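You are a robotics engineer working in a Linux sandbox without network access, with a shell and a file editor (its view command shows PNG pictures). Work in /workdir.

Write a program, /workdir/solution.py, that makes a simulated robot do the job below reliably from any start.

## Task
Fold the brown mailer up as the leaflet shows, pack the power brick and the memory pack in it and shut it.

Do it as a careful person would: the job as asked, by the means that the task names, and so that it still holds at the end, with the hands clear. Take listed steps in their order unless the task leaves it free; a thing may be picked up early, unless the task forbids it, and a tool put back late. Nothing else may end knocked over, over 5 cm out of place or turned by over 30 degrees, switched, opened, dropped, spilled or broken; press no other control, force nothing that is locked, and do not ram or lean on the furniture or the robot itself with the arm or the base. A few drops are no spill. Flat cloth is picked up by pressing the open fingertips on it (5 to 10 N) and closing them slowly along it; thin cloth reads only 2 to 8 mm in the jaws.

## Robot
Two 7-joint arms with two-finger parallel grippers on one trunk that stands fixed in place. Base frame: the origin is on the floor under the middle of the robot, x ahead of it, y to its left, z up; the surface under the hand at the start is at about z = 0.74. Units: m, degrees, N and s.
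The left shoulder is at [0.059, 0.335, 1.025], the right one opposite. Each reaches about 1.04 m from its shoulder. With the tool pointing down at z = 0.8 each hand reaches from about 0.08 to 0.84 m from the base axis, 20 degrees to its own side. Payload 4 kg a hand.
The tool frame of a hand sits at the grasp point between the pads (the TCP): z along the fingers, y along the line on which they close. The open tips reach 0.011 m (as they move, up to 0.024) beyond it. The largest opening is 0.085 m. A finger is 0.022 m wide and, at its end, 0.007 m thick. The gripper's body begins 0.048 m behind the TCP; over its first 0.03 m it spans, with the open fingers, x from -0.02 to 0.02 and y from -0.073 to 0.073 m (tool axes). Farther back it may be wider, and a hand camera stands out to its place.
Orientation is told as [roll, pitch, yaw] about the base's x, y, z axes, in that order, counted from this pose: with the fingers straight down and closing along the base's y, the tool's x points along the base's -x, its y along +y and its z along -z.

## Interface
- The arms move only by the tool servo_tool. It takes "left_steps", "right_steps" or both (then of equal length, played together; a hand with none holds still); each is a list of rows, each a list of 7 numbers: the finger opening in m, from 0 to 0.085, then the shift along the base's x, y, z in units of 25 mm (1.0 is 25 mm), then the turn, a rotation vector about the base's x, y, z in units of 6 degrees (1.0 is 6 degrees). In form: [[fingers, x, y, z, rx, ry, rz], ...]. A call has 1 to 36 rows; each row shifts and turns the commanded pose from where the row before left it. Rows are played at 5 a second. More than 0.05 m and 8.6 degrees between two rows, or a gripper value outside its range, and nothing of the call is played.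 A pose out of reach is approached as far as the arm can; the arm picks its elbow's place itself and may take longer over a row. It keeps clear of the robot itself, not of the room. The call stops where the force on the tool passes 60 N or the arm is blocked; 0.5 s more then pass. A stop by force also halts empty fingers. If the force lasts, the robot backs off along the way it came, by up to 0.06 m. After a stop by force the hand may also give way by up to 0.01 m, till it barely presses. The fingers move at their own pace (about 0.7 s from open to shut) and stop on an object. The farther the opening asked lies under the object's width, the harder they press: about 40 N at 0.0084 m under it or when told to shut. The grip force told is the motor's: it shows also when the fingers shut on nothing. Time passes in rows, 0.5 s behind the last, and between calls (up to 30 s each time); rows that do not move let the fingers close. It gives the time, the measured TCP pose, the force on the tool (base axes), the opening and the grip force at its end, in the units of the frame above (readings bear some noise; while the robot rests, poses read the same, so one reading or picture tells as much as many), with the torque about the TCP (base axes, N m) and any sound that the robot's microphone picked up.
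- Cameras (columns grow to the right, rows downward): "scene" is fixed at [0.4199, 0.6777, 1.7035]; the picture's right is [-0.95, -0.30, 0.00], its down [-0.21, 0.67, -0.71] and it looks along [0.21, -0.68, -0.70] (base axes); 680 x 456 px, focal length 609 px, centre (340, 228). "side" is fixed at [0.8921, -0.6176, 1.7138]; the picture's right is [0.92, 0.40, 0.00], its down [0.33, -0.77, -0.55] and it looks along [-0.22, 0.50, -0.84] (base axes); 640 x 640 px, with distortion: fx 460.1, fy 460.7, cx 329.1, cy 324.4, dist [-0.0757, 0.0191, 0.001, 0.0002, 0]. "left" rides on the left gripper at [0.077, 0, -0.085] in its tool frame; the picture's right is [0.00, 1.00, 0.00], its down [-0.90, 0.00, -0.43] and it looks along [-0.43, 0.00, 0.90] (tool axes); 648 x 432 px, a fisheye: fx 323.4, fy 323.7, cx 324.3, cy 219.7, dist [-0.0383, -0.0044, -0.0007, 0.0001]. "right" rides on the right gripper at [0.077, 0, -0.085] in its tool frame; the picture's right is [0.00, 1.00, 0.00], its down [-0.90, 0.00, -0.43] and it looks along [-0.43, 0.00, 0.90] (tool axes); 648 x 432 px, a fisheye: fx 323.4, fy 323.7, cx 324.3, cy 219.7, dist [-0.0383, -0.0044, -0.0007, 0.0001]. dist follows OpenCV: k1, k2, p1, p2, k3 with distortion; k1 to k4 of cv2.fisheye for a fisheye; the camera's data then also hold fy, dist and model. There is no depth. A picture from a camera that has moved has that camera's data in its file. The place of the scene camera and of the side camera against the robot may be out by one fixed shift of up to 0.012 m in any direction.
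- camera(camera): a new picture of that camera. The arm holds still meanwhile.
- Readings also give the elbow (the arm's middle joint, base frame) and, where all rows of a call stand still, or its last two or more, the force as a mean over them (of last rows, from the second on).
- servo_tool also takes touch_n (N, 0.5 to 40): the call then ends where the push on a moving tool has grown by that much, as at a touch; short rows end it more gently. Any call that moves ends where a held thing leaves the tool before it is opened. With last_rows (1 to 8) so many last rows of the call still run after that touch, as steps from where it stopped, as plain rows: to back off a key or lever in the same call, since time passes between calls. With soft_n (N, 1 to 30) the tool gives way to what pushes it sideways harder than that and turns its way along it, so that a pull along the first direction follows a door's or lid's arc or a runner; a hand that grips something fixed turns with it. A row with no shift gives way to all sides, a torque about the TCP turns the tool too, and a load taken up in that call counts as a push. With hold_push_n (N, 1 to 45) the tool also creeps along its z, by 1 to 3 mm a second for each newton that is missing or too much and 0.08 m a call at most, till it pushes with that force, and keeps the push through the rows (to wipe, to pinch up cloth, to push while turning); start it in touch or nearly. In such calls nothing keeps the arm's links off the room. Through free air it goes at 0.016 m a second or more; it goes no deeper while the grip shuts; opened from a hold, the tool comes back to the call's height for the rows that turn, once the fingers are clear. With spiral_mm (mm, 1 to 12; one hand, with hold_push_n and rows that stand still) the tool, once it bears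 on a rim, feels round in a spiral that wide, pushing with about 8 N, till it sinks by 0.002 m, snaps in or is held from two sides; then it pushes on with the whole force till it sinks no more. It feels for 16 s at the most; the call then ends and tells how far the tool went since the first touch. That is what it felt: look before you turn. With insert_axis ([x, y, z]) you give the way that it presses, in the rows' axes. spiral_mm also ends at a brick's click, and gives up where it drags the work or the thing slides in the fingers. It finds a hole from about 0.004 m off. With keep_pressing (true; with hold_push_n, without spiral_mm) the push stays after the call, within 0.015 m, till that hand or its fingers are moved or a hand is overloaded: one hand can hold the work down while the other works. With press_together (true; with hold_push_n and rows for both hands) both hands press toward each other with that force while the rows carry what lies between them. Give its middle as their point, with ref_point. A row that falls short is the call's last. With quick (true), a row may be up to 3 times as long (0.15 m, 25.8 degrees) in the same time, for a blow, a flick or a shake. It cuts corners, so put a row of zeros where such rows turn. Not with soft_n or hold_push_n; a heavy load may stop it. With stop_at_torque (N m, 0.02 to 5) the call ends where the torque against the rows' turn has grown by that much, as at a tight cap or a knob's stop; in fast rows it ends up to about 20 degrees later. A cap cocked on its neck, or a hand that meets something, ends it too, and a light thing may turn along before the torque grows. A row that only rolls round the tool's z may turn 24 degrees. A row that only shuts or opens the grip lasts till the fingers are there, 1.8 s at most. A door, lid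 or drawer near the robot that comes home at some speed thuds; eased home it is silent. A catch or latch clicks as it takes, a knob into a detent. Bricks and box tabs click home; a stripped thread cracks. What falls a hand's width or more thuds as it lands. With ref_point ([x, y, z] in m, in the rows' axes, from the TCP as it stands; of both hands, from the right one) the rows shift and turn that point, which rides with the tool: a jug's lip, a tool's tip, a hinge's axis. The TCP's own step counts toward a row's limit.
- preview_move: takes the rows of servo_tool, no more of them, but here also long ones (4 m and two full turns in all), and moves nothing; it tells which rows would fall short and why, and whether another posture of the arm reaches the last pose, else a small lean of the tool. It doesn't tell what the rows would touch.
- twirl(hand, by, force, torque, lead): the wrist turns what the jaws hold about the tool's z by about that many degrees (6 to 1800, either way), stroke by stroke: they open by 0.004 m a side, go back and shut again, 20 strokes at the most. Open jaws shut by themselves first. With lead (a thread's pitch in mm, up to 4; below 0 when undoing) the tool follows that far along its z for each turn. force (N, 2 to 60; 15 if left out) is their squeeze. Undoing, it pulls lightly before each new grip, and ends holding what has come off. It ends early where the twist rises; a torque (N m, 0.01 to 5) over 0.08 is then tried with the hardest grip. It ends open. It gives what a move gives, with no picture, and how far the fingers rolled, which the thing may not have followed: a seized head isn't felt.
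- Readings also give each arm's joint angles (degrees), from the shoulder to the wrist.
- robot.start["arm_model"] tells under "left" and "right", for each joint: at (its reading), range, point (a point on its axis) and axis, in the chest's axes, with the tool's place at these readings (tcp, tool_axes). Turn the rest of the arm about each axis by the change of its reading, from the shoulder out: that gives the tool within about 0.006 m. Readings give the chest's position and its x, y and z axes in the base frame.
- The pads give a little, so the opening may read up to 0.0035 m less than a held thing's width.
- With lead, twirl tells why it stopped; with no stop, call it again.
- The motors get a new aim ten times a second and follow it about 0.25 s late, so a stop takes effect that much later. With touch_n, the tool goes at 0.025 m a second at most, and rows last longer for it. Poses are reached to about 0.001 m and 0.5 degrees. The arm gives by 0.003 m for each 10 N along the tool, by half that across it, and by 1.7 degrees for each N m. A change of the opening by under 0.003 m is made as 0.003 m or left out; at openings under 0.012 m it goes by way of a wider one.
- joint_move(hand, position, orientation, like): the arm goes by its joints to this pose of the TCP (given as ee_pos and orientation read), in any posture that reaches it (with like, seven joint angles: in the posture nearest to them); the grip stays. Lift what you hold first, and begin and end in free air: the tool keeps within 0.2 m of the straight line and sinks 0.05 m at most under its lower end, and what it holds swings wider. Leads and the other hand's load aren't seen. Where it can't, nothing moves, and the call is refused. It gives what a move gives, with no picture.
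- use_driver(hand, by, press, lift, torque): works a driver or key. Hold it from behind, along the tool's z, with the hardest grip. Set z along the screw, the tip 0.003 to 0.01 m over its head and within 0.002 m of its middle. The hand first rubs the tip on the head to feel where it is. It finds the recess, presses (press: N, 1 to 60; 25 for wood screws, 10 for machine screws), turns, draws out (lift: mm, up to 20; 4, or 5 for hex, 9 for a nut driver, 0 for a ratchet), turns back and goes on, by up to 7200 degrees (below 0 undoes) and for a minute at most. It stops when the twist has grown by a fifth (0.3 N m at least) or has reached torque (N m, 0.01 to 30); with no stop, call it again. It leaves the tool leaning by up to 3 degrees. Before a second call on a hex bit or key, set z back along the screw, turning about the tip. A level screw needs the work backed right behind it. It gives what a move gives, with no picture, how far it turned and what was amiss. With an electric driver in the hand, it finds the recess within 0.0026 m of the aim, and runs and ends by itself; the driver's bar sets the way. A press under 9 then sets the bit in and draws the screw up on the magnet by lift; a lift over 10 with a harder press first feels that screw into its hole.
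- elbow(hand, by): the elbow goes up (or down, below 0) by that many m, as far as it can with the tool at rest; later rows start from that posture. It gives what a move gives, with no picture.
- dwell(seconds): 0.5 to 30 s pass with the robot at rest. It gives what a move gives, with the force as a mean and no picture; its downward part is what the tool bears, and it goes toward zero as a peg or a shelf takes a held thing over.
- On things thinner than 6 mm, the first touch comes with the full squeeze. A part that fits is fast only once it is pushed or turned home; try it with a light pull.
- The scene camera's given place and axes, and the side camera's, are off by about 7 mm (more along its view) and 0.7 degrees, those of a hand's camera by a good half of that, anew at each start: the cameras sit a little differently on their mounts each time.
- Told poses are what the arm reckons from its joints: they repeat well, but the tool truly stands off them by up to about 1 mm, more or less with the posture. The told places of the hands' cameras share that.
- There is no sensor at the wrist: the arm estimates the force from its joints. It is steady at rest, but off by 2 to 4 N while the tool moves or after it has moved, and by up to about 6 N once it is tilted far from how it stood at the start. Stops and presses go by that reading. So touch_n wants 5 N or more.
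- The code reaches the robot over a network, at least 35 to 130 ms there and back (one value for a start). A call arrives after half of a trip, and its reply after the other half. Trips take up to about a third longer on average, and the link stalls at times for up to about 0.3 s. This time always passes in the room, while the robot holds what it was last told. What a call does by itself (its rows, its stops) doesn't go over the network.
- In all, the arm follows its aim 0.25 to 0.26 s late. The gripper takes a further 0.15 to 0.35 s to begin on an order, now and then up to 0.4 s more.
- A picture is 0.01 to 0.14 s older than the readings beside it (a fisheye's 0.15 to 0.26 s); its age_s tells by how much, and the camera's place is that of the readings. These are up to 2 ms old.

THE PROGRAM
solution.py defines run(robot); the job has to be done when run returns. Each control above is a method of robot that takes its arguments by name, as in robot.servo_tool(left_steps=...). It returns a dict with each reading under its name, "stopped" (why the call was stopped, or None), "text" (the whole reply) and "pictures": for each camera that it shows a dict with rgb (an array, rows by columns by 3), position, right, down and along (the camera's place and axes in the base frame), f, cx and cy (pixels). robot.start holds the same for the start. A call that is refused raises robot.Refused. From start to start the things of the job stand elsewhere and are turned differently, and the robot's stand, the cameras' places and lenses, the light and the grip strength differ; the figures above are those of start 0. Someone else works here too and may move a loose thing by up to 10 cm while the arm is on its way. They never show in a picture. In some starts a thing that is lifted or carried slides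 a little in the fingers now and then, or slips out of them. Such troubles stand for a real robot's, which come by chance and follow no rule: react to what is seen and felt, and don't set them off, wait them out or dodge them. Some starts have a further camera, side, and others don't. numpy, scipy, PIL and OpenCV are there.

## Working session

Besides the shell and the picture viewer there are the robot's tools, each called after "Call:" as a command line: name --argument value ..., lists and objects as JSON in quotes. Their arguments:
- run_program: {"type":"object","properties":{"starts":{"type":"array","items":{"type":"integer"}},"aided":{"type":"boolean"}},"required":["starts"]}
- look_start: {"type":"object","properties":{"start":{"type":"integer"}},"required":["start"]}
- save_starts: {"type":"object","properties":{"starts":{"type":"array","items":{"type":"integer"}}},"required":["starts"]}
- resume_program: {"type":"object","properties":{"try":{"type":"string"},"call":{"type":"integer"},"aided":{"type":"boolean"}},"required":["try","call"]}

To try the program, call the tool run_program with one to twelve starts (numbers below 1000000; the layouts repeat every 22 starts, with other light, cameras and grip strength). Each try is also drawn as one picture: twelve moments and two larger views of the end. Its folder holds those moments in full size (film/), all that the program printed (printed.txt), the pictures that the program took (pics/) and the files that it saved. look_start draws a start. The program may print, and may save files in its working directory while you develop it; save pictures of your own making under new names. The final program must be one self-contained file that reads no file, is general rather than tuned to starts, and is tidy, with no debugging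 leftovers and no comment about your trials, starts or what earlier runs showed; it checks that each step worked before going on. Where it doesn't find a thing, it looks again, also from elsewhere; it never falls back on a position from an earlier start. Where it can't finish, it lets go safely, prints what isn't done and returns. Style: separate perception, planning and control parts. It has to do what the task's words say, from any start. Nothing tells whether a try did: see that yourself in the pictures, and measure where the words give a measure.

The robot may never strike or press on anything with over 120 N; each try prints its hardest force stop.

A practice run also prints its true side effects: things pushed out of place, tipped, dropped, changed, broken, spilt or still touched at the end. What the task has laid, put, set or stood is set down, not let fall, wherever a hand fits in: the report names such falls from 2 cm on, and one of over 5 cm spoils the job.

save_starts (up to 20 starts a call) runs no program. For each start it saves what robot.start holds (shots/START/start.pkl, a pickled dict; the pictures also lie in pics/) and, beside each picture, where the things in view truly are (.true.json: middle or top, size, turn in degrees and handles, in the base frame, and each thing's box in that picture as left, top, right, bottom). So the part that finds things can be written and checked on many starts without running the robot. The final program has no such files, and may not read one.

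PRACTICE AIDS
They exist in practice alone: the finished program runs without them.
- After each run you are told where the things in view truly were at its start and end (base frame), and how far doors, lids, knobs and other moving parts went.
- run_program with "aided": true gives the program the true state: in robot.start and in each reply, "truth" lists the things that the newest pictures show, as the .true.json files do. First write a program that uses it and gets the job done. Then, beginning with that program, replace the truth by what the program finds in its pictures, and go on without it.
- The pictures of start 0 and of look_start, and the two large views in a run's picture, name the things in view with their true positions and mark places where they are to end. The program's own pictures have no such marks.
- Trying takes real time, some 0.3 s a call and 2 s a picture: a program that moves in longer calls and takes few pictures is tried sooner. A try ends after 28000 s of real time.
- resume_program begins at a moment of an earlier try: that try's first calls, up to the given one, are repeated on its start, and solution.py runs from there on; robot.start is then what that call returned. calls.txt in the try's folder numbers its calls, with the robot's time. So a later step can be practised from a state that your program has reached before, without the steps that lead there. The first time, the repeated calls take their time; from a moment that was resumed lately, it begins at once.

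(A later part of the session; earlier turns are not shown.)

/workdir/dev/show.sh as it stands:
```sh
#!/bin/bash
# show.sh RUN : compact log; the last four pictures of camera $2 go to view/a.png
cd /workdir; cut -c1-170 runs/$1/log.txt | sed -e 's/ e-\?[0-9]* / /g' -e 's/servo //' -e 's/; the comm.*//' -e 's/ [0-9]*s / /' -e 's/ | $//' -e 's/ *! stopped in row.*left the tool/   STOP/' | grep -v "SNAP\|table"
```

```bash
cd /workdir; cat parts/4_control.py parts/5_job.py
```

```text
# ======================================================================================
# Control
# ======================================================================================

HOLDING_FORCE = 25.0
MOST_ROWS = 36
NEAREST_WALL = -540.0


class Arms:
    """Plays steps on the robot and keeps track of where each hand is told to be."""

    def __init__(self, robot):
        self.robot, self.reading = robot, robot.start
        chest = np.array(robot.start["chest position"]), np.array(robot.start["chest axes"])
        self.models = {hand: Arm(robot.start["arm_model"][hand], *chest) for hand in HANDS}
        self.aims = {hand: self.measured(hand) for hand in HANDS}
        self.grips, self.trails, self.preloads = {}, {}, {}
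        self.wall, self.clicks = NEAREST_WALL, 0

    def measured(self, hand):
        turn = Rotation.from_euler("xyz", self.reading[f"{hand}_orientation"], degrees=True)
        return Pose(1000 * np.array(self.reading[f"{hand}_ee_pos"]), turn.as_matrix() @ TOOL_DOWN,
                    1000 * self.reading[f"{hand}_gripper_width"])

    def force(self, hand):
        return np.array(self.reading[f"{hand}_contact_force"])

    def posture(self, hand):
        return np.array(self.reading[f"{hand}_joint angles"])

    def heading(self, hand):
        """The hand's heading, with the whole turns that its wrist has made."""
        aim = self.aims[hand]
        wound = bearing(wrist_from_shoulder(hand, aim)) + SIDE[hand] * self.posture(hand)[6]
        return wrap(tilt_and_heading(aim.attitude)[2], wound)

    def anchor(self, hand):
        """Count further moves from where the hand really is."""
        self.aims[hand] = self.measured(hand).opened(self.aims[hand].opening)

    def picture(self, camera):
        return self.robot.camera(camera=camera)["pictures"][camera]

    def play(self, step):
        if isinstance(step, Move):
            self.move(step)
        elif isinstance(step, Press):
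            self.press(*step)
        elif isinstance(step, Release):
            self.release(*step)
        elif isinstance(step, Gripped):
            self.grips[step.hand], self.trails[step.hand] = step, [self.aims[step.hand]]
            self.check_grips()
        else:
            self.reading = self.robot.dwell(seconds=step.seconds)

    def move(self, step, most_calls=24):
        """Play a Move, in as many calls as it takes."""
        rest = step
        for _ in range(most_calls):
            rows, _ = rows_of(rest, self.aims, {hand: self.heading(hand) for hand in HANDS})
            count = len(next(iter(rows.values())))
            done = self.servo_clear_of_wall({hand: (poses + poses[-1:] * step.settle)[:MOST_ROWS]
                                             for hand, poses in rows.items()})
            if done == count + step.settle:
                break
            rest = step._replace(travel=False, paths={hand: poses[min(done, count - 1):]
                                                      for hand, poses in rows.items()})
        else:
            raise Trouble("the move keeps being cut short")
        for hand in step.paths if step.travel else ():
            self.anchor(hand)

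    def servo_clear_of_wall(self, rows):
        """Play rows until the right elbow comes near the wall, then draw that elbow in."""
        poses = rows.get("right", [])
        clear = rows_clear_of_wall(self.models["right"], self.posture("right"), poses, self.wall)
        if clear == len(poses):
            return self.servo(rows)
        done = self.servo({hand: poses[:clear] for hand, poses in rows.items()}) if clear else 0
        before = self.reading["right_elbow"][1]
        self.reading = self.robot.elbow(hand="right", by=0.04)
        if self.reading["right_elbow"][1] < before + 0.003:
            raise Trouble("the right arm has no room beside the wall")
        return done

    def servo(self, rows):
        """Play one call; tell how many rows are done."""
        steps = {}
        for hand, poses in rows.items():
            steps[f"{hand}_steps"] = [
                [float(np.clip(pose.opening, 0, 85)) / 1000,
                 *((pose.point - last.point) / 25).tolist(),
                 *(rotation_between(last.attitude, pose.attitude) / 6).tolist()]
                for last, pose in zip([self.aims[hand]] + poses, poses)]
            if poses[-1].opening != self.aims[hand].opening:
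                self.grips.pop(hand, None)
        self.reading = self.robot.servo_tool(**steps)
        self.aims.update({hand: poses[-1] for hand, poses in rows.items()})
        text, stopped = self.reading["text"], self.reading["stopped"]
        last_row = re.search(r"stopped in row (\d+)", text)
        done = int(last_row.group(1)) - 1 if last_row else len(poses) - bool(stopped)
        self.clicks += str(self.reading.get("heard")).count("click")
        for hand in self.grips:
            self.trails[hand] += rows.get(hand, [])[:done]
        shortfalls = [1000 * float(metres) for metres in re.findall(r"short by ([\d.]+) m", text)]
        for hand in HANDS if stopped else rows if shortfalls else ():
            self.anchor(hand)
        self.check_grips()
        if max(shortfalls, default=0) > 6:
            raise Trouble("a pose is out of reach")
        if stopped and "held thing left" not in stopped:
            raise Trouble(stopped)
        for hand, preload in self.preloads.items() if stopped else ():
            self.move(move(hand, self.aims[hand].shifted(preload), stride=8, settle=1))
        return done

    def check_grips(self):
        for hand, least, most in list(self.grips.values()):
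            if not least <= self.measured(hand).opening <= most:
                del self.grips[hand]
                raise Trouble(f"the {hand} hand does not hold what it should")

    def press(self, hand, pose):
        idle, aim = self.force(hand), pose.raised(-8)
        self.move(move(hand, aim, stride=6, settle=2))
        for _ in range(2):
            push = self.force(hand) - idle
            aim = aim.shifted(np.r_[push[:2] / 2, (push[2] - HOLDING_FORCE) / 1.6])
            self.move(move(hand, aim, stride=5, settle=2))
            if abs(self.measured(hand).point[2] - pose.point[2]) > 8:
                raise Trouble(f"the {hand} hand did not land on the card")
        self.preloads[hand] = aim.point - self.measured(hand).point

    def release(self, hand, height):
        self.preloads.pop(hand, None)
        pose = self.measured(hand).opened(self.aims[hand].opening)
        self.move(move(hand, pose.raised(3), pose.raised(20), stride=10))
        self.move(move(hand, pose.raised(height), stride=30))

    def take_posture(self, hand, posture, halvings=2):
        """Swing the elbow with the hand at rest; a swing that is refused is made in two halves."""
        aim = self.aims[hand]
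        angles = Rotation.from_matrix(aim.attitude @ TOOL_DOWN).as_euler("xyz", degrees=True)
        try:
            self.reading = self.robot.joint_move(
                hand=hand, position=(aim.point / 1000).tolist(), orientation=angles.tolist(),
                like=np.asarray(posture, float).tolist())
            self.anchor(hand)
        except self.robot.Refused:
            if not halvings:
                raise
            for goal in ((self.posture(hand) + posture) / 2, posture):
                self.take_posture(hand, goal, halvings - 1)

    def withdraw(self):
        """Put back what is gripped and draw both hands back, one that holds down last."""
        for hand in list(self.grips):
            with suppress(Trouble):
                self.move(move(hand, *self.trails[hand][::-1], settle=1))
        holding, self.grips, self.preloads = list(self.preloads), {}, {}
        for hand in sorted(HANDS, key=holding.__contains__):
            pose = self.measured(hand)
            if pose.point[2] < TABLE_TOP + 290:
                gripping = pose.opening > self.aims[hand].opening + 1.5
                pose = pose.opened(pose.opening + 12 * gripping)
                with suppress(Trouble):
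                    self.move(move(hand, pose, settle=3))
                    self.move(move(hand, pose.backed(90), stride=20))


# ======================================================================================
# The job
# ======================================================================================

TRIES = 3
WALLS = ("back", "front")


class Job:
    """The leaflet's steps in order; each is planned from a fresh look and checked afterward."""

    def __init__(self, robot):
        self.refused = robot.Refused
        self.arms, self.eyes = Arms(robot), Eyes()
        self.table, self.mailer, self.items, self.last_views = None, None, {}, []

    def stages(self):
        return [("finding the blank and the two things", self.survey),
                ("sliding the blank to the table's edge", self.slide_blank),
                ("raising the front wall", self.raise_front),
                ("raising the back wall", self.raise_back),
                ("folding the ears in", self.fold_ears),
                ("rolling the side walls over the ears", self.roll_side_walls),
                ("packing the two things", self.pack),
                ("folding the lid's wings", self.fold_wings),
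                ("shutting the lid", self.shut)]

    # ---- looking

    def watch_poses(self):
        middle = middle_of(self.mailer) if self.mailer else (540, 20)
        return {hand: watch_pose(hand, middle) for hand in HANDS}

    def rest(self):
        for hand, pose in self.watch_poses().items():
            self.arms.play(travel(hand, *way_out(hand, self.arms.aims[hand], self.mailer), pose,
                                  settle=2))

    def views(self, hands=HANDS):
        return [self.eyes.view(hand, self.arms.picture(hand)) for hand in hands]

    def views_from(self, hand, poses):
        """Pictures from each of the poses in turn."""
        for pose in poses:
            self.arms.play(travel(hand, pose, settle=2))
            yield from self.views([hand])

    def search(self, hand):
        views = list(self.views_from(hand, search_poses(hand)))
        self.rest()
        return views

    def survey(self):
        self.arms.play(Move({hand: [pose] for hand, pose in self.watch_poses().items()},
                            settle=2, travel=True))
        for hand in HANDS:
            self.arms.take_posture(hand, USUAL_POSTURE)
        views = self.views()
        for hand in HANDS:
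            views += self.views_from(hand, search_poses(hand))
        self.mailer = self.eyes.find_blank(views)
        if self.mailer is None:
            raise Trouble("the blank is not to be seen")
        for hand in HANDS:
            self.rest()
            views += self.views_from(hand, calibration_poses(hand, middle_of(self.mailer)))
        self.rest()
        self.mailer = self.eyes.calibrate(views, self.mailer)
        self.table = self.eyes.find_table(views, self.mailer)
        self.arms.wall = self.table.right
        self.last_views = views
        for item in ITEMS:
            self.find(item)

    def look(self, expected=None):
        """Find the mailer anew; `expected` holds the angles of panels that were worked on."""
        self.rest()
        self.last_views = self.views()
        seen = self.eyes.find_mailer(self.last_views, self.mailer, expected or {})
        if seen is None:
            views = self.last_views + [view for hand in HANDS for view in self.search(hand)]
            seen = self.eyes.find_mailer(views, self.mailer, expected or {})
        if seen is None:
            raise Trouble("the mailer is not to be seen")
        self.mailer = seen

    def find(self, item):
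        """Find an item in the last pictures, else in new ones from elsewhere."""
        views = list(self.last_views)
        seen = self.eyes.find_item(views, item, self.mailer)
        for hand in sorted(HANDS, key=lambda hand: item.frame is None or hand != hand_for(item)):
            if seen is None:
                views += self.search(hand)
                seen = self.eyes.find_item(views, item, self.mailer)
        if seen is None:
            raise Trouble(f"the {item.name} is not to be seen")
        self.items[item.name] = seen
        return seen

    # ---- acting

    def route_of(self, hand, steps):
        return route(steps, hand, self.arms.aims[hand], self.arms.heading(hand))

    def postures_for(self, steps):
        """For each hand, the posture to take first (or None) and the margin that it leaves."""
        return {hand: choose_posture(self.arms.models[hand], hand, self.arms.posture(hand),
                                     self.route_of(hand, steps), self.table) for hand in HANDS}

    def others(self, item):
        return [other for other in self.items.values() if other.name != item.name]

    def feasible(self, steps, item):
        """Whether the arm can follow the steps, and the hand touches nothing but the item."""
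        poses = self.route_of(hand_for(item), steps)
        return (room_for_hand(poses, self.mailer, self.others(item)) > 0
                and min(margin for _, margin in self.postures_for(steps).values()) > 15)

    def carry_out(self, plan, subject, look_again):
        """Play `plan(subject)`; at a Look the rest is planned anew from what is seen."""
        steps = plan(subject)
        try:
            for hand, (posture, _) in self.postures_for(steps).items():
                if posture is not None:
                    self.arms.take_posture(hand, posture)
            for index in range(len(steps)):
                if isinstance(steps[index], Look):
                    subject = look_again(steps[index], subject, self.views([steps[index].hand]))
                    steps = plan(subject)
                else:
                    self.arms.play(steps[index])
        except (Trouble, self.refused) as trouble:
            print(f"Trying again: {trouble}")
            self.arms.withdraw()

    def check_mailer(self, _, mailer, views):
        if not self.eyes.unmoved(views, mailer):
            raise Trouble("the mailer has moved")
        return mailer

    def check_item(self, look, item, views):
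        if look.held:
            slid = self.eyes.slide_in_hand(views[0], item, self.arms.measured(look.hand))
            if abs(slid) > 25:
                raise Trouble(f"the {item.name} is held too far from its middle")
            return item._replace(slid=slid)
        seen = self.eyes.find_item(views, item, self.mailer)
        if (seen is None or not seen.frame.near(item.frame, 30, 25)
                or hand_for(seen) != hand_for(item)):
            raise Trouble(f"the {item.name} has moved")
        return seen

    def work_on_mailer(self, plan, expected=None, goal=None):
        self.carry_out(plan, self.mailer, self.check_mailer)
        self.mailer = self.mailer.at(goal or self.mailer.frame)
        self.look(expected)

    def work_on_item(self, item, plans):
        """Carry out the first of the plans that is feasible; tell if there was one."""
        plan = next((plan for plan in plans if self.feasible(plan(item), item)), None)
        if plan:
            self.carry_out(plan, item, self.check_item)
            self.look()
            self.find(item)
        return plan is not None

    def bring(self, goal, distance=25, turn=10):
        for _ in range(TRIES):
            if self.mailer.frame.near(goal, distance, turn):
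                return
            self.work_on_mailer(partial(plan_carry, goal=goal), goal=goal)
        if not self.mailer.frame.near(goal, 2 * distance, 2 * turn):
            raise Trouble("the mailer could not be brought into place")

    def fold(self, plan, place, expected, least):
        """Repeat a fold until each panel in `least` stands at that angle or more."""
        for tries in range(TRIES + 1):
            if all(self.mailer.angle(panel) >= angle for panel, angle in least.items()):
                return
            if tries < TRIES:
                place()
                self.work_on_mailer(plan, expected)
        raise Trouble(f"the {' and the '.join(least)} did not stay folded")

    # ---- the stages

    def lay_aside(self, item, ground):
        others = [other.corners() for other in self.others(item)]
        place = parking_place(item, FreeRoom(ground + others), self.table)
        plans = [partial(plan_parking, place=place, heading=heading, lean=lean, flip=flip)
                 for lean in (0, 18, -18, 32, -32) for heading in (0, 180) for flip in (0, 180)]
        plans += [partial(plan_drawing_near, lean=lean) for lean in (30, 42, 54)]
        if not self.work_on_item(item, plans):
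            raise Trouble(f"the {item.name} is out of reach")

    def slide_blank(self):
        goal, strokes = overhang_frame(self.table), []
        for _ in range(14):
            arrived = overhangs(self.mailer.frame, self.table)
            if arrived or not strokes or not self.mailer.frame.near(strokes[0][1][0], 12, 4):
                strokes = [] if arrived else plan_slide(self.mailer.frame, goal, self.table)
            ground = folding_ground([frame for _, frames in strokes for frame in frames], self.table)
            room = FreeRoom(ground)
            in_the_way = [item for item in self.items.values() if room.around(item) < 20]
            if in_the_way:
                self.lay_aside(in_the_way[0], ground)
            elif arrived:
                return
            else:
                nooks, frames = strokes.pop(0)
                self.work_on_mailer(partial(plan_stroke, nooks=nooks, frames=frames[1:]),
                                    goal=frames[-1])
                for name, item in self.items.items():
                    self.items[name] = self.eyes.find_item(self.last_views, item, self.mailer) or item
        raise Trouble("the blank did not get to the table's edge")

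    def raise_front(self):
        def place():
            if self.mailer.angle("front") <= HALF_RAISED:
                self.slide_blank()

        self.fold(plan_front_wall, place, {"front": 79}, {"front": 68})

    def raise_back(self):
        self.fold(plan_back_wall, partial(self.bring, sideways_frame(self.table), 20, 6),
                  {"back": 72}, {"back": 58})

    def bring_to_work(self):
        self.bring(work_frame(self.table))

    def bring_to_packing(self):
        """A lid that is part way down leaves no room to take hold of the front wall."""
        if self.mailer.angle("lid") < 25:
            self.bring(packing_frame(self.table), 30)

    def fold_ears(self):
        for hand in HANDS[::-1]:
            ears = [f"{hand} {wall} ear" for wall in WALLS]
            self.fold(partial(plan_ears, hand=hand), self.bring_to_work,
                      dict.fromkeys(ears, 86), dict.fromkeys(ears, EAR_SQUARE))

    def roll_side_walls(self):
        for hand in HANDS[::-1]:
            self.fold(partial(plan_outer_wall, hand=hand), self.bring_to_work,
                      {f"{hand} outer": 45, "front": 78}, {f"{hand} outer": 30})
        for hand in HANDS[::-1]:
            self.roll_side_wall(hand)

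    def roll_side_wall(self, hand):
        """Both tabs should be heard to click; if not, the wall is pressed home once more."""
        plan, clicks = partial(plan_inner_wall, hand=hand), self.arms.clicks
        wall = {f"{hand} outer": 90, f"{hand} top": 92, f"{hand} inner": 87}
        expected, least = {**wall, "front": 90, "back": 90}, dict(zip(wall, (80, 65, 65)))
        self.fold(plan, self.bring_to_work, expected, least)
        if self.arms.clicks < clicks + 2:
            self.work_on_mailer(plan, expected)
            self.fold(plan, self.bring_to_work, expected, least)

    def make_room(self, item):
        """Move the box away from an item that lies too close to it, and lay the item aside."""
        frame, gap = self.mailer.frame, self.mailer.frame.y - item.frame.y
        if abs(gap) < 230:
            self.bring(Frame(frame.x, frame.y + np.sign(gap) * min(200, 280 - abs(gap)), frame.yaw))
        self.lay_aside(self.find(item), packing_ground(self.table))

    def put_in(self, item, x):
        for tries in range(2 * TRIES + 1):
            self.bring_to_packing()
            item = self.find(item)
            inside = in_box(item, self.mailer)
            if stowed(item, self.mailer) or inside and tries >= TRIES:
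                return item
            plans = [partial(plan_packing, mailer=self.mailer, x=x, heading=heading, lean=lean)
                     for lean in (18, 28) for heading in (0, 180)]
            if tries < 2 * TRIES and not self.work_on_item(item, plans) and not inside:
                self.make_room(item)
        raise Trouble(f"the {item.name} did not get into the box")

    def pack(self):
        memory = self.put_in(MEMORY, 16)
        for _ in range(TRIES):
            if self.mailer.frame.local(memory.corners())[:, 0].min() < 16:
                self.work_on_mailer(partial(plan_nudge, memory, x=49))
                memory = self.find(memory)
        self.put_in(BRICK, -16)

    def fold_wings(self):
        for hand in HANDS[::-1]:
            self.fold(partial(plan_wing, hand=hand), self.bring_to_packing,
                      {f"{hand} wing": 91}, {f"{hand} wing": 84})

    def shut(self):
        self.fold(plan_flap, self.bring_to_packing, {"flap": 62}, {"flap": 45})
        self.fold(plan_lid, self.bring_to_packing, {"lid": 90, "flap": 90}, {"lid": 86, "flap": 72})


def run(robot):
    job = Job(robot)
    stages = job.stages()
    for index, (name, stage) in enumerate(stages):
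        try:
            stage()
        except (Trouble, robot.Refused) as trouble:
            print(f"Stopped: {trouble}. Not done: {', '.join(name for name, _ in stages[index:])}.")
            with suppress(Trouble, robot.Refused):
                job.arms.withdraw()
                job.rest()
            return
    print("The mailer is folded, packed and shut.")
```

```bash
cd /workdir; for r in 070_start17 070_start20; do echo "#### $r"; dev/show.sh $r | sed -n '/== plan_inner_wall/,$p'; done
```

```text
#### 070_start17
== plan_inner_wall {'hand': 'right'} {'left': (None, 63), 'right': ([14, 14, -13, 98, 17, 50, -35], 85)}
[231] joint R0(203,-17,270) f[-1,2,0] g0
[232] L22(-58,-9,16) f[-3,1,2] g0 | (551.4,34.2,-89.1)
[233] L6(-58,-8,4) f[-5,-3,14] g0
[234] L4(-58,-8,3) f[-5,-4,26] g0 | (551.4,34.0,-89.1)
[235] L3(-58,-8,3) f[-4,-1,26] g0
  unmoved True 0.87 [-0.3 +0.9 -0.2]
[237] R36(249,-10,66) f[1,1,-2] g56
[238] R2(249,-10,66) f[1,1,-2] g56
[239] R24(89,-9,81) f[2,3,5] g56 | RFE=107 RBE=106 RO=93 RT=51 RI=20
[240] R2(91,-9,81) f[2,2,4] g57 | RFE=100 RBE=103 RO=92 RT=52 RI=21
[241] L4(-59,-8,24) f[-3,1,0] g0 | RFE=98 RBE=102 RT=51 RI=22
[242] L3(-58,-8,104) f[-3,0,-2] g0 | (551.3,34.0,-89.2)
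[243] L3(-102,6,122) f[-3,0,1] g83 | (551.3,34.0,-89.0) RI=23
[244] L5(-101,6,83) f[-2,1,2] g85 | RFE=97 RI=24
[245] L6(-101,9,69) f[-3,3,14] g87 | RFE=99 RBE=101 RO=91
[246] L2(-101,6,66) f[-2,1,3] g82 | LBE=89 RFE=94 RBE=95 RT=53 RI=22
   STOP
[247] L2(-101,6,64) f[-1,1,9] g83 | RFE=93 RBE=92 RO=90
[248] L2(-101,5,62) f[-2,1,7] g75 | LBE=88 RFE=91 RBE=90 RT=54
[249] L2(-102,3,61) f[-2,2,6] g67 | RFE=90
[250] L2(-101,3,59) f[-3,2,6] g59 | (551.3,34.3,-89.0) RI=21
[251] L2(-102,1,57) f[-2,3,8] g51 | LFE=86 LO=44 RT=55
[252] dwell
[253] L4(-101,-1,79) f[-2,2,0] g49
[254] L5(-102,-0,80) f[-2,1,3] g85
[255] L6(-101,2,66) f[-2,-1,15] g87 | RI=20
[256] L2(-101,3,65) f[-2,-1,13] g83 | LFE=87
[257] L2(-101,2,65) f[-2,-1,13] g78 | LFE=88 LO=43
[258] L2(-101,2,65) f[-2,-2,12] g74 | LBE=89
[259] L2(-101,2,65) f[-1,-3,13] g68
[260] L2(-101,0,64) f[-3,-3,15] g64
[261] R3(87,-9,68) f[1,2,2] g56 | RT=67 RI=25
[262] L5(-103,-1,67) f[-1,0,-1] g60 | (551.7,34.3,-89.0) LBE=86
   STOP
[263] L3(-101,-1,68) f[-1,0,0] g63 | LBE=87 RT=68 RI=24
[264] R7(84,-8,45) f[2,1,1] g48 | (551.8,34.9,-89.4) front=91 RT=70 RI=56
[265] L2(-101,-1,65) f[-4,0,9] g64
[266] R6(87,-8,22) f[1,0,3] g36 | RBE=89 RO=89 RT=77 RI=75
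[267] R3(90,-8,16) f[2,1,2] g32 | RI=82
[268] R13(100,-9,13) f[-3,0,0] g9 | (552.1,35.9,-89.4) LFE=89 RBE=90 RO=90 RT=69 RI=111
[269] R5(100,-9,14) f[-1,1,0] g30 | (552.3,36.0,-89.2) RO=89 RT=68 RI=102
[270] R3(81,-9,99) f[-1,0,-2] g30 | (552.7,17.3,-90.0) LFE=88 LBE=81 RBE=89 RO=88 RT=58 RI=94 tilt17
[271] R4(85,-9,87) f[5,4,0] g14 | (553.0,19.7,-90.0) LFE=87 LBE=78 LO=37 RBE=90 RO=89 RT=71 RI=101 tilt13
[272] R2(90,-9,76) f[5,1,-1] g14 | (553.3,25.3,-90.0) LFE=91 LBE=81 RT=73 RI=100 tilt10
[273] R8(94,-9,58) f[8,3,0] g13 | (554.0,34.0,-90.0) LFE=101 LBE=88 RO=90 RT=71 RI=102 tilt5
[274] R2(68,-9,130) f[-2,1,-9] g18 | (551.3,11.3,-90.0) LFE=87 LBE=77 LO=35 RT=27 RI=130 tilt25
[275] L3(-116,-0,86) f[-2,1,2] g63 | (552.0,17.7,-89.0) LBE=81 RT=33 RI=129 tilt19
[276] L4(-88,-0,195) f[0,0,0] g63 | (551.3,44.3,-89.0) LBE=88 RT=61 RI=119 tilt1
[277] L23(-222,-8,271) f[-2,0,-1] g0 | (551.3,44.1,-89.1) front=86 back=84
[278] R36(104,5,266) f[-1,-2,-3] g9 | (561.5,-292.1,100.5) tilt21
[279] R4(102,7,271) f[-2,-1,-3] g9 | (545.2,-292.1,90.5) tilt22
  look (545.2,-292.1,90.5) front=86 back=84 LFE=87 LBE=88 LO=35 RFE=90 RBE=90 RO=90 RT=61 RI=119 NONE (6, np.float64(0.00904977375565611), 19505)
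[282] L5(591,-106,286) f[2,1,1] g0 | RT=60
[284] L6(557,1,270) f[2,0,1] g0
[285] R4(100,7,270) f[-1,-1,-2] g9 | (546.0,-295.8,90.0)
[286] R6(100,18,287) f[0,-1,0] g9 | (665.0,-400.1,90.0) tilt38
[288] L4(665,126,270) f[2,0,2] g0
[289] R7(100,7,270) f[-1,0,-1] g9 | (546.9,-295.3,89.8) tilt22
  look (546.9,-295.3,89.8) front=86 back=84 LFE=87 LBE=88 LO=35 RFE=90 RBE=90 RO=90 RT=60 RI=119 NONE (6, np.float64(0.030418250950570342), 25117)
Traceback (most recent call last):
  File "solution.py", line 2290, in run
    log('#####', name, f'real {time.time() - t0:.0f}s'); stage()
                                                         ~~~~~^^
  File "solution.py", line 2105, in roll_side_walls
    self.roll_side_wall(hand)
    ~~~~~~~~~~~~~~~~~~~^^^^^^
  File "solution.py", line 2112, in roll_side_wall
    self.fold(plan, self.bring_to_work, expected, least)
    ~~~~~~~~~^^^^^^^^^^^^^^^^^^^^^^^^^^^^^^^^^^^^^^^^^^^
  File "solution.py", line 2040, in fold
    self.work_on_mailer(plan, expected)
    ~~~~~~~~~~~~~~~~~~~^^^^^^^^^^^^^^^^
  File "solution.py", line 2014, in work_on_mailer
    self.look(expected)
    ~~~~~~~~~^^^^^^^^^^
  File "solution.py", line 1942, in look
    raise Trouble("the mailer is not to be seen")
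<run_path>.Trouble: the mailer is not to be seen

##### FAILED real 778s
#### 070_start20
== plan_inner_wall {'hand': 'right'} {'left': (None, 63), 'right': ([13, 14, -13, 98, 16, 49, -34], 56)}
[215] joint R0(203,-10,270) f[2,-1,0] g0
[216] L21(-60,-8,17) f[1,2,0] g0 | (551.6,31.0,-90.9)
[217] L6(-60,-8,3) f[0,-1,15] g0
[218] L4(-60,-8,3) f[-1,-3,25] g0
[219] L3(-60,-8,3) f[1,0,23] g0
  unmoved True 0.84 [-0.3 +1.3 -0.4]
[221] R36(248,-11,66) f[3,-1,-2] g56
[222] R2(249,-11,66) f[3,0,-2] g56
[223] R24(88,-9,81) f[3,-1,3] g56 | front=78 RFE=106 RBE=105 RO=93 RT=51 RI=21
[224] R2(91,-9,81) f[1,0,2] g56 | RFE=99 RBE=102 RO=92
[225] L4(-60,-8,23) f[1,1,0] g0 | RFE=98 RI=22
[226] L3(-60,-9,103) f[0,0,-1] g0 | (551.6,31.0,-90.8)
[227] L3(-103,5,122) f[1,2,1] g85 | (551.7,31.0,-91.0) RFE=97 RI=23
[228] L5(-102,6,84) f[2,2,1] g85 | RBE=101
[229] L6(-102,10,69) f[2,3,13] g87 | LFE=90 LBE=88 RFE=98 RO=91 RI=24
[230] L2(-101,7,67) f[2,1,10] g86 | LBE=89 RFE=95 RBE=98 RT=52
[231] L2(-102,4,64) f[3,1,6] g79 | LFE=89 LBE=88 RFE=90 RBE=91 RO=90 RT=54 RI=23
[232] L2(-102,3,62) f[1,2,6] g69 | RBE=90 RI=22
[233] L2(-102,1,61) f[2,3,8] g60 | RT=55
[234] L2(-102,1,60) f[2,3,8] g52 | RI=21
[235] dwell
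[236] L4(-102,-1,76) f[2,1,0] g48 | LFE=88 LBE=87
   STOP
[237] L1(-102,-1,81) f[2,1,1] g48 | RI=20
[238] L5(-102,-1,81) f[0,1,1] g85
[239] L6(-102,1,66) f[1,1,12] g87 | LBE=88
[240] L2(-102,2,66) f[1,1,14] g85
[241] L2(-102,2,65) f[1,2,12] g80
[242] L2(-102,1,65) f[-1,1,13] g74
[243] L2(-102,2,64) f[-1,0,15] g69
[244] L2(-102,2,64) f[-1,-1,15] g65
[245] R3(87,-9,68) f[3,-1,1] g56 | RT=67 RI=25
[246] L5(-103,-1,67) f[1,2,1] g62 | LBE=87
   STOP
[247] L3(-103,-1,67) f[1,2,2] g62 | RI=24
[248] R7(84,-9,45) f[2,-1,1] g48 | (552.3,32.0,-90.8) front=91 LO=44 RT=70 RI=56
[249] L2(-101,-0,65) f[1,0,9] g64
[250] R6(87,-9,21) f[1,-1,2] g36 | RBE=89 RO=89 RT=74 RI=77
[251] R3(89,-9,15) f[2,-1,1] g33 | RI=83
[252] R13(100,-9,13) f[4,-1,-1] g9 | (552.1,32.0,-91.1) RBE=90 RO=90 RT=69 RI=111
[253] R5(98,-10,14) f[1,-2,0] g31 | (552.3,32.0,-90.8) RO=89 RT=66 RI=102
[254] R3(91,-10,99) f[2,0,-1] g31 | (552.7,24.0,-91.0) LFE=90 LO=43 RFE=89 RBE=88 RO=78 RT=45 RI=69 tilt9
[255] R4(91,-10,90) f[5,-1,1] g8 | (552.7,24.3,-91.0) LFE=88 LBE=85 RFE=90 RBE=90 RO=90 RT=39 RI=128 tilt7
[256] R2(97,-10,75) f[5,-1,0] g9 | (553.7,31.0,-91.0) LFE=91 LBE=88 RT=44 RI=126 tilt3
[257] R8(100,-10,67) f[9,-4,18] g9 | (553.3,35.0,-91.0) LFE=95 LBE=90 RT=46 RI=125
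[258] R2(74,-10,129) f[-1,-1,-1] g8 | (551.3,13.0,-91.0) LFE=88 LBE=81 LO=42 RT=20 RI=135 tilt19
[259] L3(-120,0,83) f[1,1,0] g62 | (551.0,12.0,-91.0) LFE=87 LO=41
[260] L4(-119,-0,193) f[1,1,-1] g62 | (550.8,13.6,-91.2) front=86 back=86
[261] L23(-249,-16,270) f[1,2,2] g0 | (550.7,13.3,-91.0)
[262] R36(41,24,266) f[-2,2,-3] g5 | (579.2,-221.7,114.5) RT=-31 RI=157 tilt48
[263] R3(39,26,269) f[-2,1,-2] g5 | (579.5,-221.3,111.5) tilt50
  look (579.5,-221.3,111.5) front=86 back=86 LFE=87 LBE=81 LO=41 RFE=90 RBE=90 RO=90 RT=-31 RI=157 NONE (6, np.float64(0.044673539518900345), 29391)
[266] L5(460,-255,287) f[-1,-2,2] g0 | (578.5,-221.5,111.5)
[268] L6(465,-141,270) f[-1,-2,3] g0
[269] R4(39,26,269) f[-1,1,-1] g5 | (577.5,-223.3,111.5) tilt51
[270] R6(57,45,287) f[-2,1,-2] g5 | (715.1,-325.0,122.5) tilt57
[272] L4(590,-168,270) f[-2,-2,3] g0
[273] R7(40,26,270) f[-2,1,-2] g5 | (577.5,-223.7,110.5) tilt50
  look (577.5,-223.7,110.5) front=86 back=86 LFE=87 LBE=81 LO=41 RFE=90 RBE=90 RO=90 RT=-31 RI=157 NONE (6, np.float64(0.027649769585253458), 18291)
Traceback (most recent call last):
  File "solution.py", line 2290, in run
    log('#####', name, f'real {time.time() - t0:.0f}s'); stage()
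                                                         ~~~~~^^
  File "solution.py", line 2105, in roll_side_walls
    self.roll_side_wall(hand)
    ~~~~~~~~~~~~~~~~~~~^^^^^^
  File "solution.py", line 2112, in roll_side_wall
    self.fold(plan, self.bring_to_work, expected, least)
    ~~~~~~~~~^^^^^^^^^^^^^^^^^^^^^^^^^^^^^^^^^^^^^^^^^^^
  File "solution.py", line 2040, in fold
    self.work_on_mailer(plan, expected)
    ~~~~~~~~~~~~~~~~~~~^^^^^^^^^^^^^^^^
  File "solution.py", line 2014, in work_on_mailer
    self.look(expected)
    ~~~~~~~~~^^^^^^^^^^
  File "solution.py", line 1942, in look
    raise Trouble("the mailer is not to be seen")
<run_path>.Trouble: the mailer is not to be seen

##### FAILED real 693s
```

```bash
cd /workdir; for r in 070_start15 070_start16 070_start19 070_start21; do echo "#### $r"; dev/show.sh $r | sed -n "/== plan_inner_wall {'hand': 'right'}/,/== plan_inner_wall {'hand': 'left'}/p" | sed -n '/dwell/,$p' | head -32; done
```

```text
#### 070_start15
[259] dwell
[260] L4(-101,-3,79) f[1,-2,0] g48 | LFE=87 LBE=89
[261] L5(-101,-3,80) f[1,-1,1] g85
[262] L6(-101,1,66) f[0,-3,12] g87 | LFE=88 LBE=88 RI=21
[263] L2(-101,1,66) f[0,-2,12] g85 | LBE=89 RT=55
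[264] L2(-101,1,65) f[0,-2,13] g77
[265] L2(-101,2,65) f[0,-2,14] g74 | LFE=89 LBE=90
[266] L2(-100,0,65) f[0,-2,15] g67
[267] L2(-100,-0,65) f[-1,-3,15] g64
[268] R3(89,-7,68) f[0,2,4] g56 | RT=67 RI=26
[269] L5(-101,-2,67) f[0,0,-1] g62 | LFE=88 LBE=89 RI=25
   STOP
[270] L3(-101,-2,67) f[1,0,-1] g62 | LBE=90
[271] R7(85,-8,44) f[0,-1,4] g48 | (548.6,109.7,-89.2) front=86 LBE=89 LO=45 RT=87 RI=38
[272] L2(-100,-1,65) f[0,-1,7] g64 | front=90 RT=88
[273] R6(87,-8,21) f[-1,0,4] g37 | RO=89 RT=98 RI=52
[274] R3(89,-8,15) f[-1,0,4] g33 | RI=59
[275] R13(100,-8,15) f[-2,2,7] g9 | (549.1,109.3,-88.9) front=91 LBE=88 LO=44 RO=90 RT=70 RI=110
[276] R5(100,-8,15) f[-2,1,1] g30 | (548.8,109.0,-88.9) LFE=87 LBE=87 RT=77 RI=103
[277] R3(99,-9,99) f[-1,2,1] g30 | (549.0,109.0,-89.0) RI=102
[278] R4(96,-9,89) f[0,0,2] g0
[279] R2(97,-8,76) f[0,-1,0] g0
[280] R8(95,-8,70) f[2,-4,22] g0 | RT=94 RI=86
   ! heard: click, click
[281] R2(97,-9,130) f[0,0,1] g0 | RT=93
[282] L3(-100,-1,84) f[1,-1,-1] g62 | (549.3,109.3,-89.0)
[283] L4(-101,-2,193) f[1,-1,0] g62 | (549.3,109.1,-89.1) back=89
[284] L24(-201,-8,269) f[0,0,-1] g0
[285] R36(258,-16,263) f[1,1,1] g0 | (549.3,109.3,-89.0)
[286] R4(260,-17,269) f[1,1,0] g0
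  look (549.3,109.3,-89.0) front=91 back=89 LFE=87 LBE=87 LO=44 RFE=90 RBE=90 RO=90 RT=93 RI=86 q0.98 ERR [-1.0 +0.3 -0.1] RFE-4 RBE-5
== plan_inner_wall {'hand': 'left'} {'left': ([-29, 12, -38, 103, 14, 46, -15], 49), 'right': ([-17, 26, -64, 96, 44, 61, -59], 70)}
#### 070_start16
[233] dwell | (550.3,31.3,-89.0)
[234] L4(-100,-2,80) f[0,2,0] g49 | LFE=87 LBE=88
[235] L5(-100,-2,79) f[0,1,2] g85
[236] L6(-100,1,67) f[-3,2,13] g87 | LFE=88 LBE=89
[237] L2(-100,2,66) f[-2,1,12] g82 | LFE=89
[238] L2(-100,2,65) f[-3,0,12] g78 | LBE=90
[239] L2(-100,1,65) f[-1,-1,14] g74 | (550.3,31.0,-89.0) RI=17
[240] L2(-100,0,65) f[-2,-1,16] g68
[241] L2(-100,-1,65) f[-1,-3,17] g63
[242] R3(88,-8,68) f[0,0,4] g57 | RT=68 RI=25
[243] L5(-100,-2,67) f[0,1,0] g62 | LFE=88 LBE=89 RI=24
   STOP
[244] L3(-100,-2,67) f[0,2,0] g62 | (550.3,31.3,-89.0)
[245] R7(85,-8,43) f[-2,0,2] g49 | (550.3,31.2,-89.1) front=86 LBE=88 RT=93 RI=33
[246] L2(-100,0,65) f[-1,0,9] g62 | (550.3,31.0,-89.0) RO=89
[247] R6(88,-8,20) f[-2,0,2] g36 | (550.3,31.0,-89.2) front=91 RT=98 RI=54
[248] R3(90,-8,14) f[-3,1,3] g32 | RI=60
[249] R13(100,-8,15) f[-4,4,3] g9 | (550.6,31.5,-89.2) LFE=87 LBE=87 LO=42 RO=90 RT=71 RI=110
[250] R5(100,-8,13) f[-2,2,0] g30 | RT=78 RI=102
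[251] R3(101,-9,99) f[0,0,-1] g30 | (550.7,31.3,-89.0) RI=101
[252] R4(98,-9,89) f[0,2,2] g0
[253] R2(98,-9,75) f[-2,0,1] g0
[254] R8(97,-9,70) f[1,-4,23] g0 | RT=93 RI=87
   ! heard: click, click
[255] R2(98,-8,131) f[-1,1,-1] g0 | (550.6,31.5,-89.2) RT=92
[256] L3(-99,-1,84) f[0,1,1] g62 | (551.0,31.7,-89.0) LBE=86
[257] L4(-100,-1,194) f[0,1,0] g62 | (550.7,31.6,-89.4) back=89
[258] L24(-229,-10,269) f[-1,0,-1] g0
[259] R36(231,-17,264) f[-3,0,-1] g0 | (551.0,31.7,-89.0)
[260] R4(231,-17,270) f[-2,2,-1] g0
  look (551.0,31.7,-89.0) front=91 back=89 LFE=87 LBE=86 LO=42 RFE=90 RBE=90 RO=90 RT=92 RI=87 q0.98 ERR [-0.5 -0.8 -0.3] RFE-3 RBE-4
== plan_inner_wall {'hand': 'left'} {'left': ([-10, 11, -25, 102, 14, 47, -21], 82), 'right': (None, 59)}
#### 070_start19
[261] dwell
[262] L4(-99,-1,78) f[2,2,0] g48 | (546.0,111.0,-88.0) LFE=86
[263] L5(-100,-1,79) f[1,1,-1] g85
[264] L6(-99,2,67) f[0,0,12] g87 | LFE=88
[265] L2(-99,3,65) f[0,1,12] g82 | LBE=93
[266] L2(-99,2,65) f[0,1,12] g77
[267] L2(-99,2,65) f[0,0,14] g72
[268] L2(-99,1,65) f[0,-1,16] g65 | (546.3,111.0,-88.0)
[269] L2(-99,-0,64) f[-1,-2,18] g62 | (546.7,111.0,-88.0)
[270] R3(89,-10,68) f[1,-1,3] g57 | RT=66 RI=27
[271] L5(-98,-8,68) f[1,1,0] g63 | (549.3,112.3,-90.0) LO=44 RT=68 RI=26
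   STOP
[272] L3(-97,-8,67) f[1,2,1] g63 | (550.0,113.3,-90.0) RI=24
[273] R7(89,-10,44) f[0,0,2] g48 | (549.1,114.0,-90.0) front=86 LFE=87 LBE=92 RT=76 RI=54
[274] L2(-95,-6,65) f[1,1,8] g64 | front=90 LFE=88 LBE=93 LO=43 RO=89 RT=79 RI=52
[275] R6(92,-9,21) f[-2,1,-1] g36 | front=91 RT=90 RI=66
[276] R3(94,-9,14) f[-2,0,0] g32 | RI=72
[277] R13(100,-9,14) f[-1,0,-2] g10 | (548.8,111.4,-89.5) LFE=87 LBE=89 RO=90 RT=71 RI=110
   STOP
[278] R5(100,-10,14) f[1,0,1] g9 | (548.1,110.3,-88.9) front=90 RI=109
[279] R5(100,-10,15) f[1,0,-1] g30 | (547.8,110.3,-88.9) LBE=88 RT=73 RI=106
[280] R3(100,-9,99) f[0,0,0] g30 | (548.0,110.3,-89.0)
[281] R4(98,-9,90) f[0,1,-1] g0
[282] R2(98,-10,76) f[1,0,-2] g0
[283] R8(97,-10,70) f[4,-6,21] g0 | LFE=86 RT=91 RI=90
   ! heard: click, click
[284] R2(98,-9,130) f[1,-1,0] g0 | (547.8,110.3,-88.9) RT=90
[285] L3(-99,-3,85) f[0,2,0] g62 | (548.0,110.3,-89.0)
[286] L4(-100,-3,195) f[0,1,0] g62 | (548.0,110.1,-89.0) back=88
[287] L24(-201,-10,270) f[0,0,0] g0
[288] R36(260,-16,263) f[1,0,-1] g0 | (548.0,110.3,-89.0)
[289] R4(261,-16,269) f[-1,-2,-1] g0
#### 070_start21
[237] dwell
[238] L4(-101,1,76) f[3,0,-3] g49 | LFE=85 LBE=88
   STOP
[239] L1(-100,2,81) f[2,-2,-4] g49 | RI=21
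[240] L5(-100,1,81) f[3,1,-1] g85
[241] L6(-100,4,66) f[0,-2,11] g87 | LFE=86 LBE=89
[242] L2(-100,5,66) f[2,-1,8] g85 | LO=43
[243] L2(-100,4,66) f[1,0,12] g81 | LFE=87 LBE=90 RI=20
[244] L2(-99,4,65) f[2,1,10] g75 | LFE=88 RT=56
[245] L2(-99,3,65) f[2,-3,13] g70 | (553.3,38.3,-88.0) LBE=91
[246] L2(-99,3,65) f[2,-2,12] g65
[247] R3(89,-6,68) f[1,2,3] g56 | RT=67 RI=25
[248] L5(-100,1,67) f[4,1,-3] g63 | LBE=89 RT=68
   STOP
[249] L3(-101,1,67) f[3,1,-2] g63 | LBE=87 RI=24
[250] R7(85,-5,44) f[0,-1,3] g49 | (553.3,38.4,-88.5) front=85 LFE=87 RT=84 RI=40
[251] L2(-101,2,65) f[2,0,6] g65 | (553.3,38.3,-88.0) RT=85
[252] R6(87,-5,21) f[0,0,4] g36 | (553.3,38.4,-88.5) front=89 RO=89 RT=98 RI=52
[253] R3(90,-5,15) f[-1,0,4] g33 | RI=58
[254] R13(101,-6,15) f[0,-1,4] g9 | (553.8,37.0,-88.3) front=90 LFE=86 LBE=86 LO=42 RO=90 RT=71 RI=109
[255] R5(101,-6,16) f[-1,1,0] g30 | RT=78 RI=102
[256] R3(99,-7,99) f[0,1,1] g30 | (554.0,37.0,-88.0) RI=101
[257] R4(96,-8,90) f[0,0,1] g0
[258] R2(96,-6,76) f[0,0,1] g0
[259] R8(95,-6,69) f[3,-5,24] g0 | RT=94 RI=86
   ! heard: click, click
[260] R2(96,-7,130) f[1,0,-1] g0 | lid=-2 RT=93
[261] L3(-101,1,85) f[1,1,-3] g63 | LBE=85
[262] L4(-101,1,194) f[2,1,-2] g63 | (553.7,37.1,-88.1) back=88
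[263] L24(-231,-6,269) f[2,-1,-3] g0
[264] R36(229,-21,264) f[1,-1,1] g0 | (554.0,37.0,-88.0)
[265] R4(228,-22,269) f[1,0,0] g0
```

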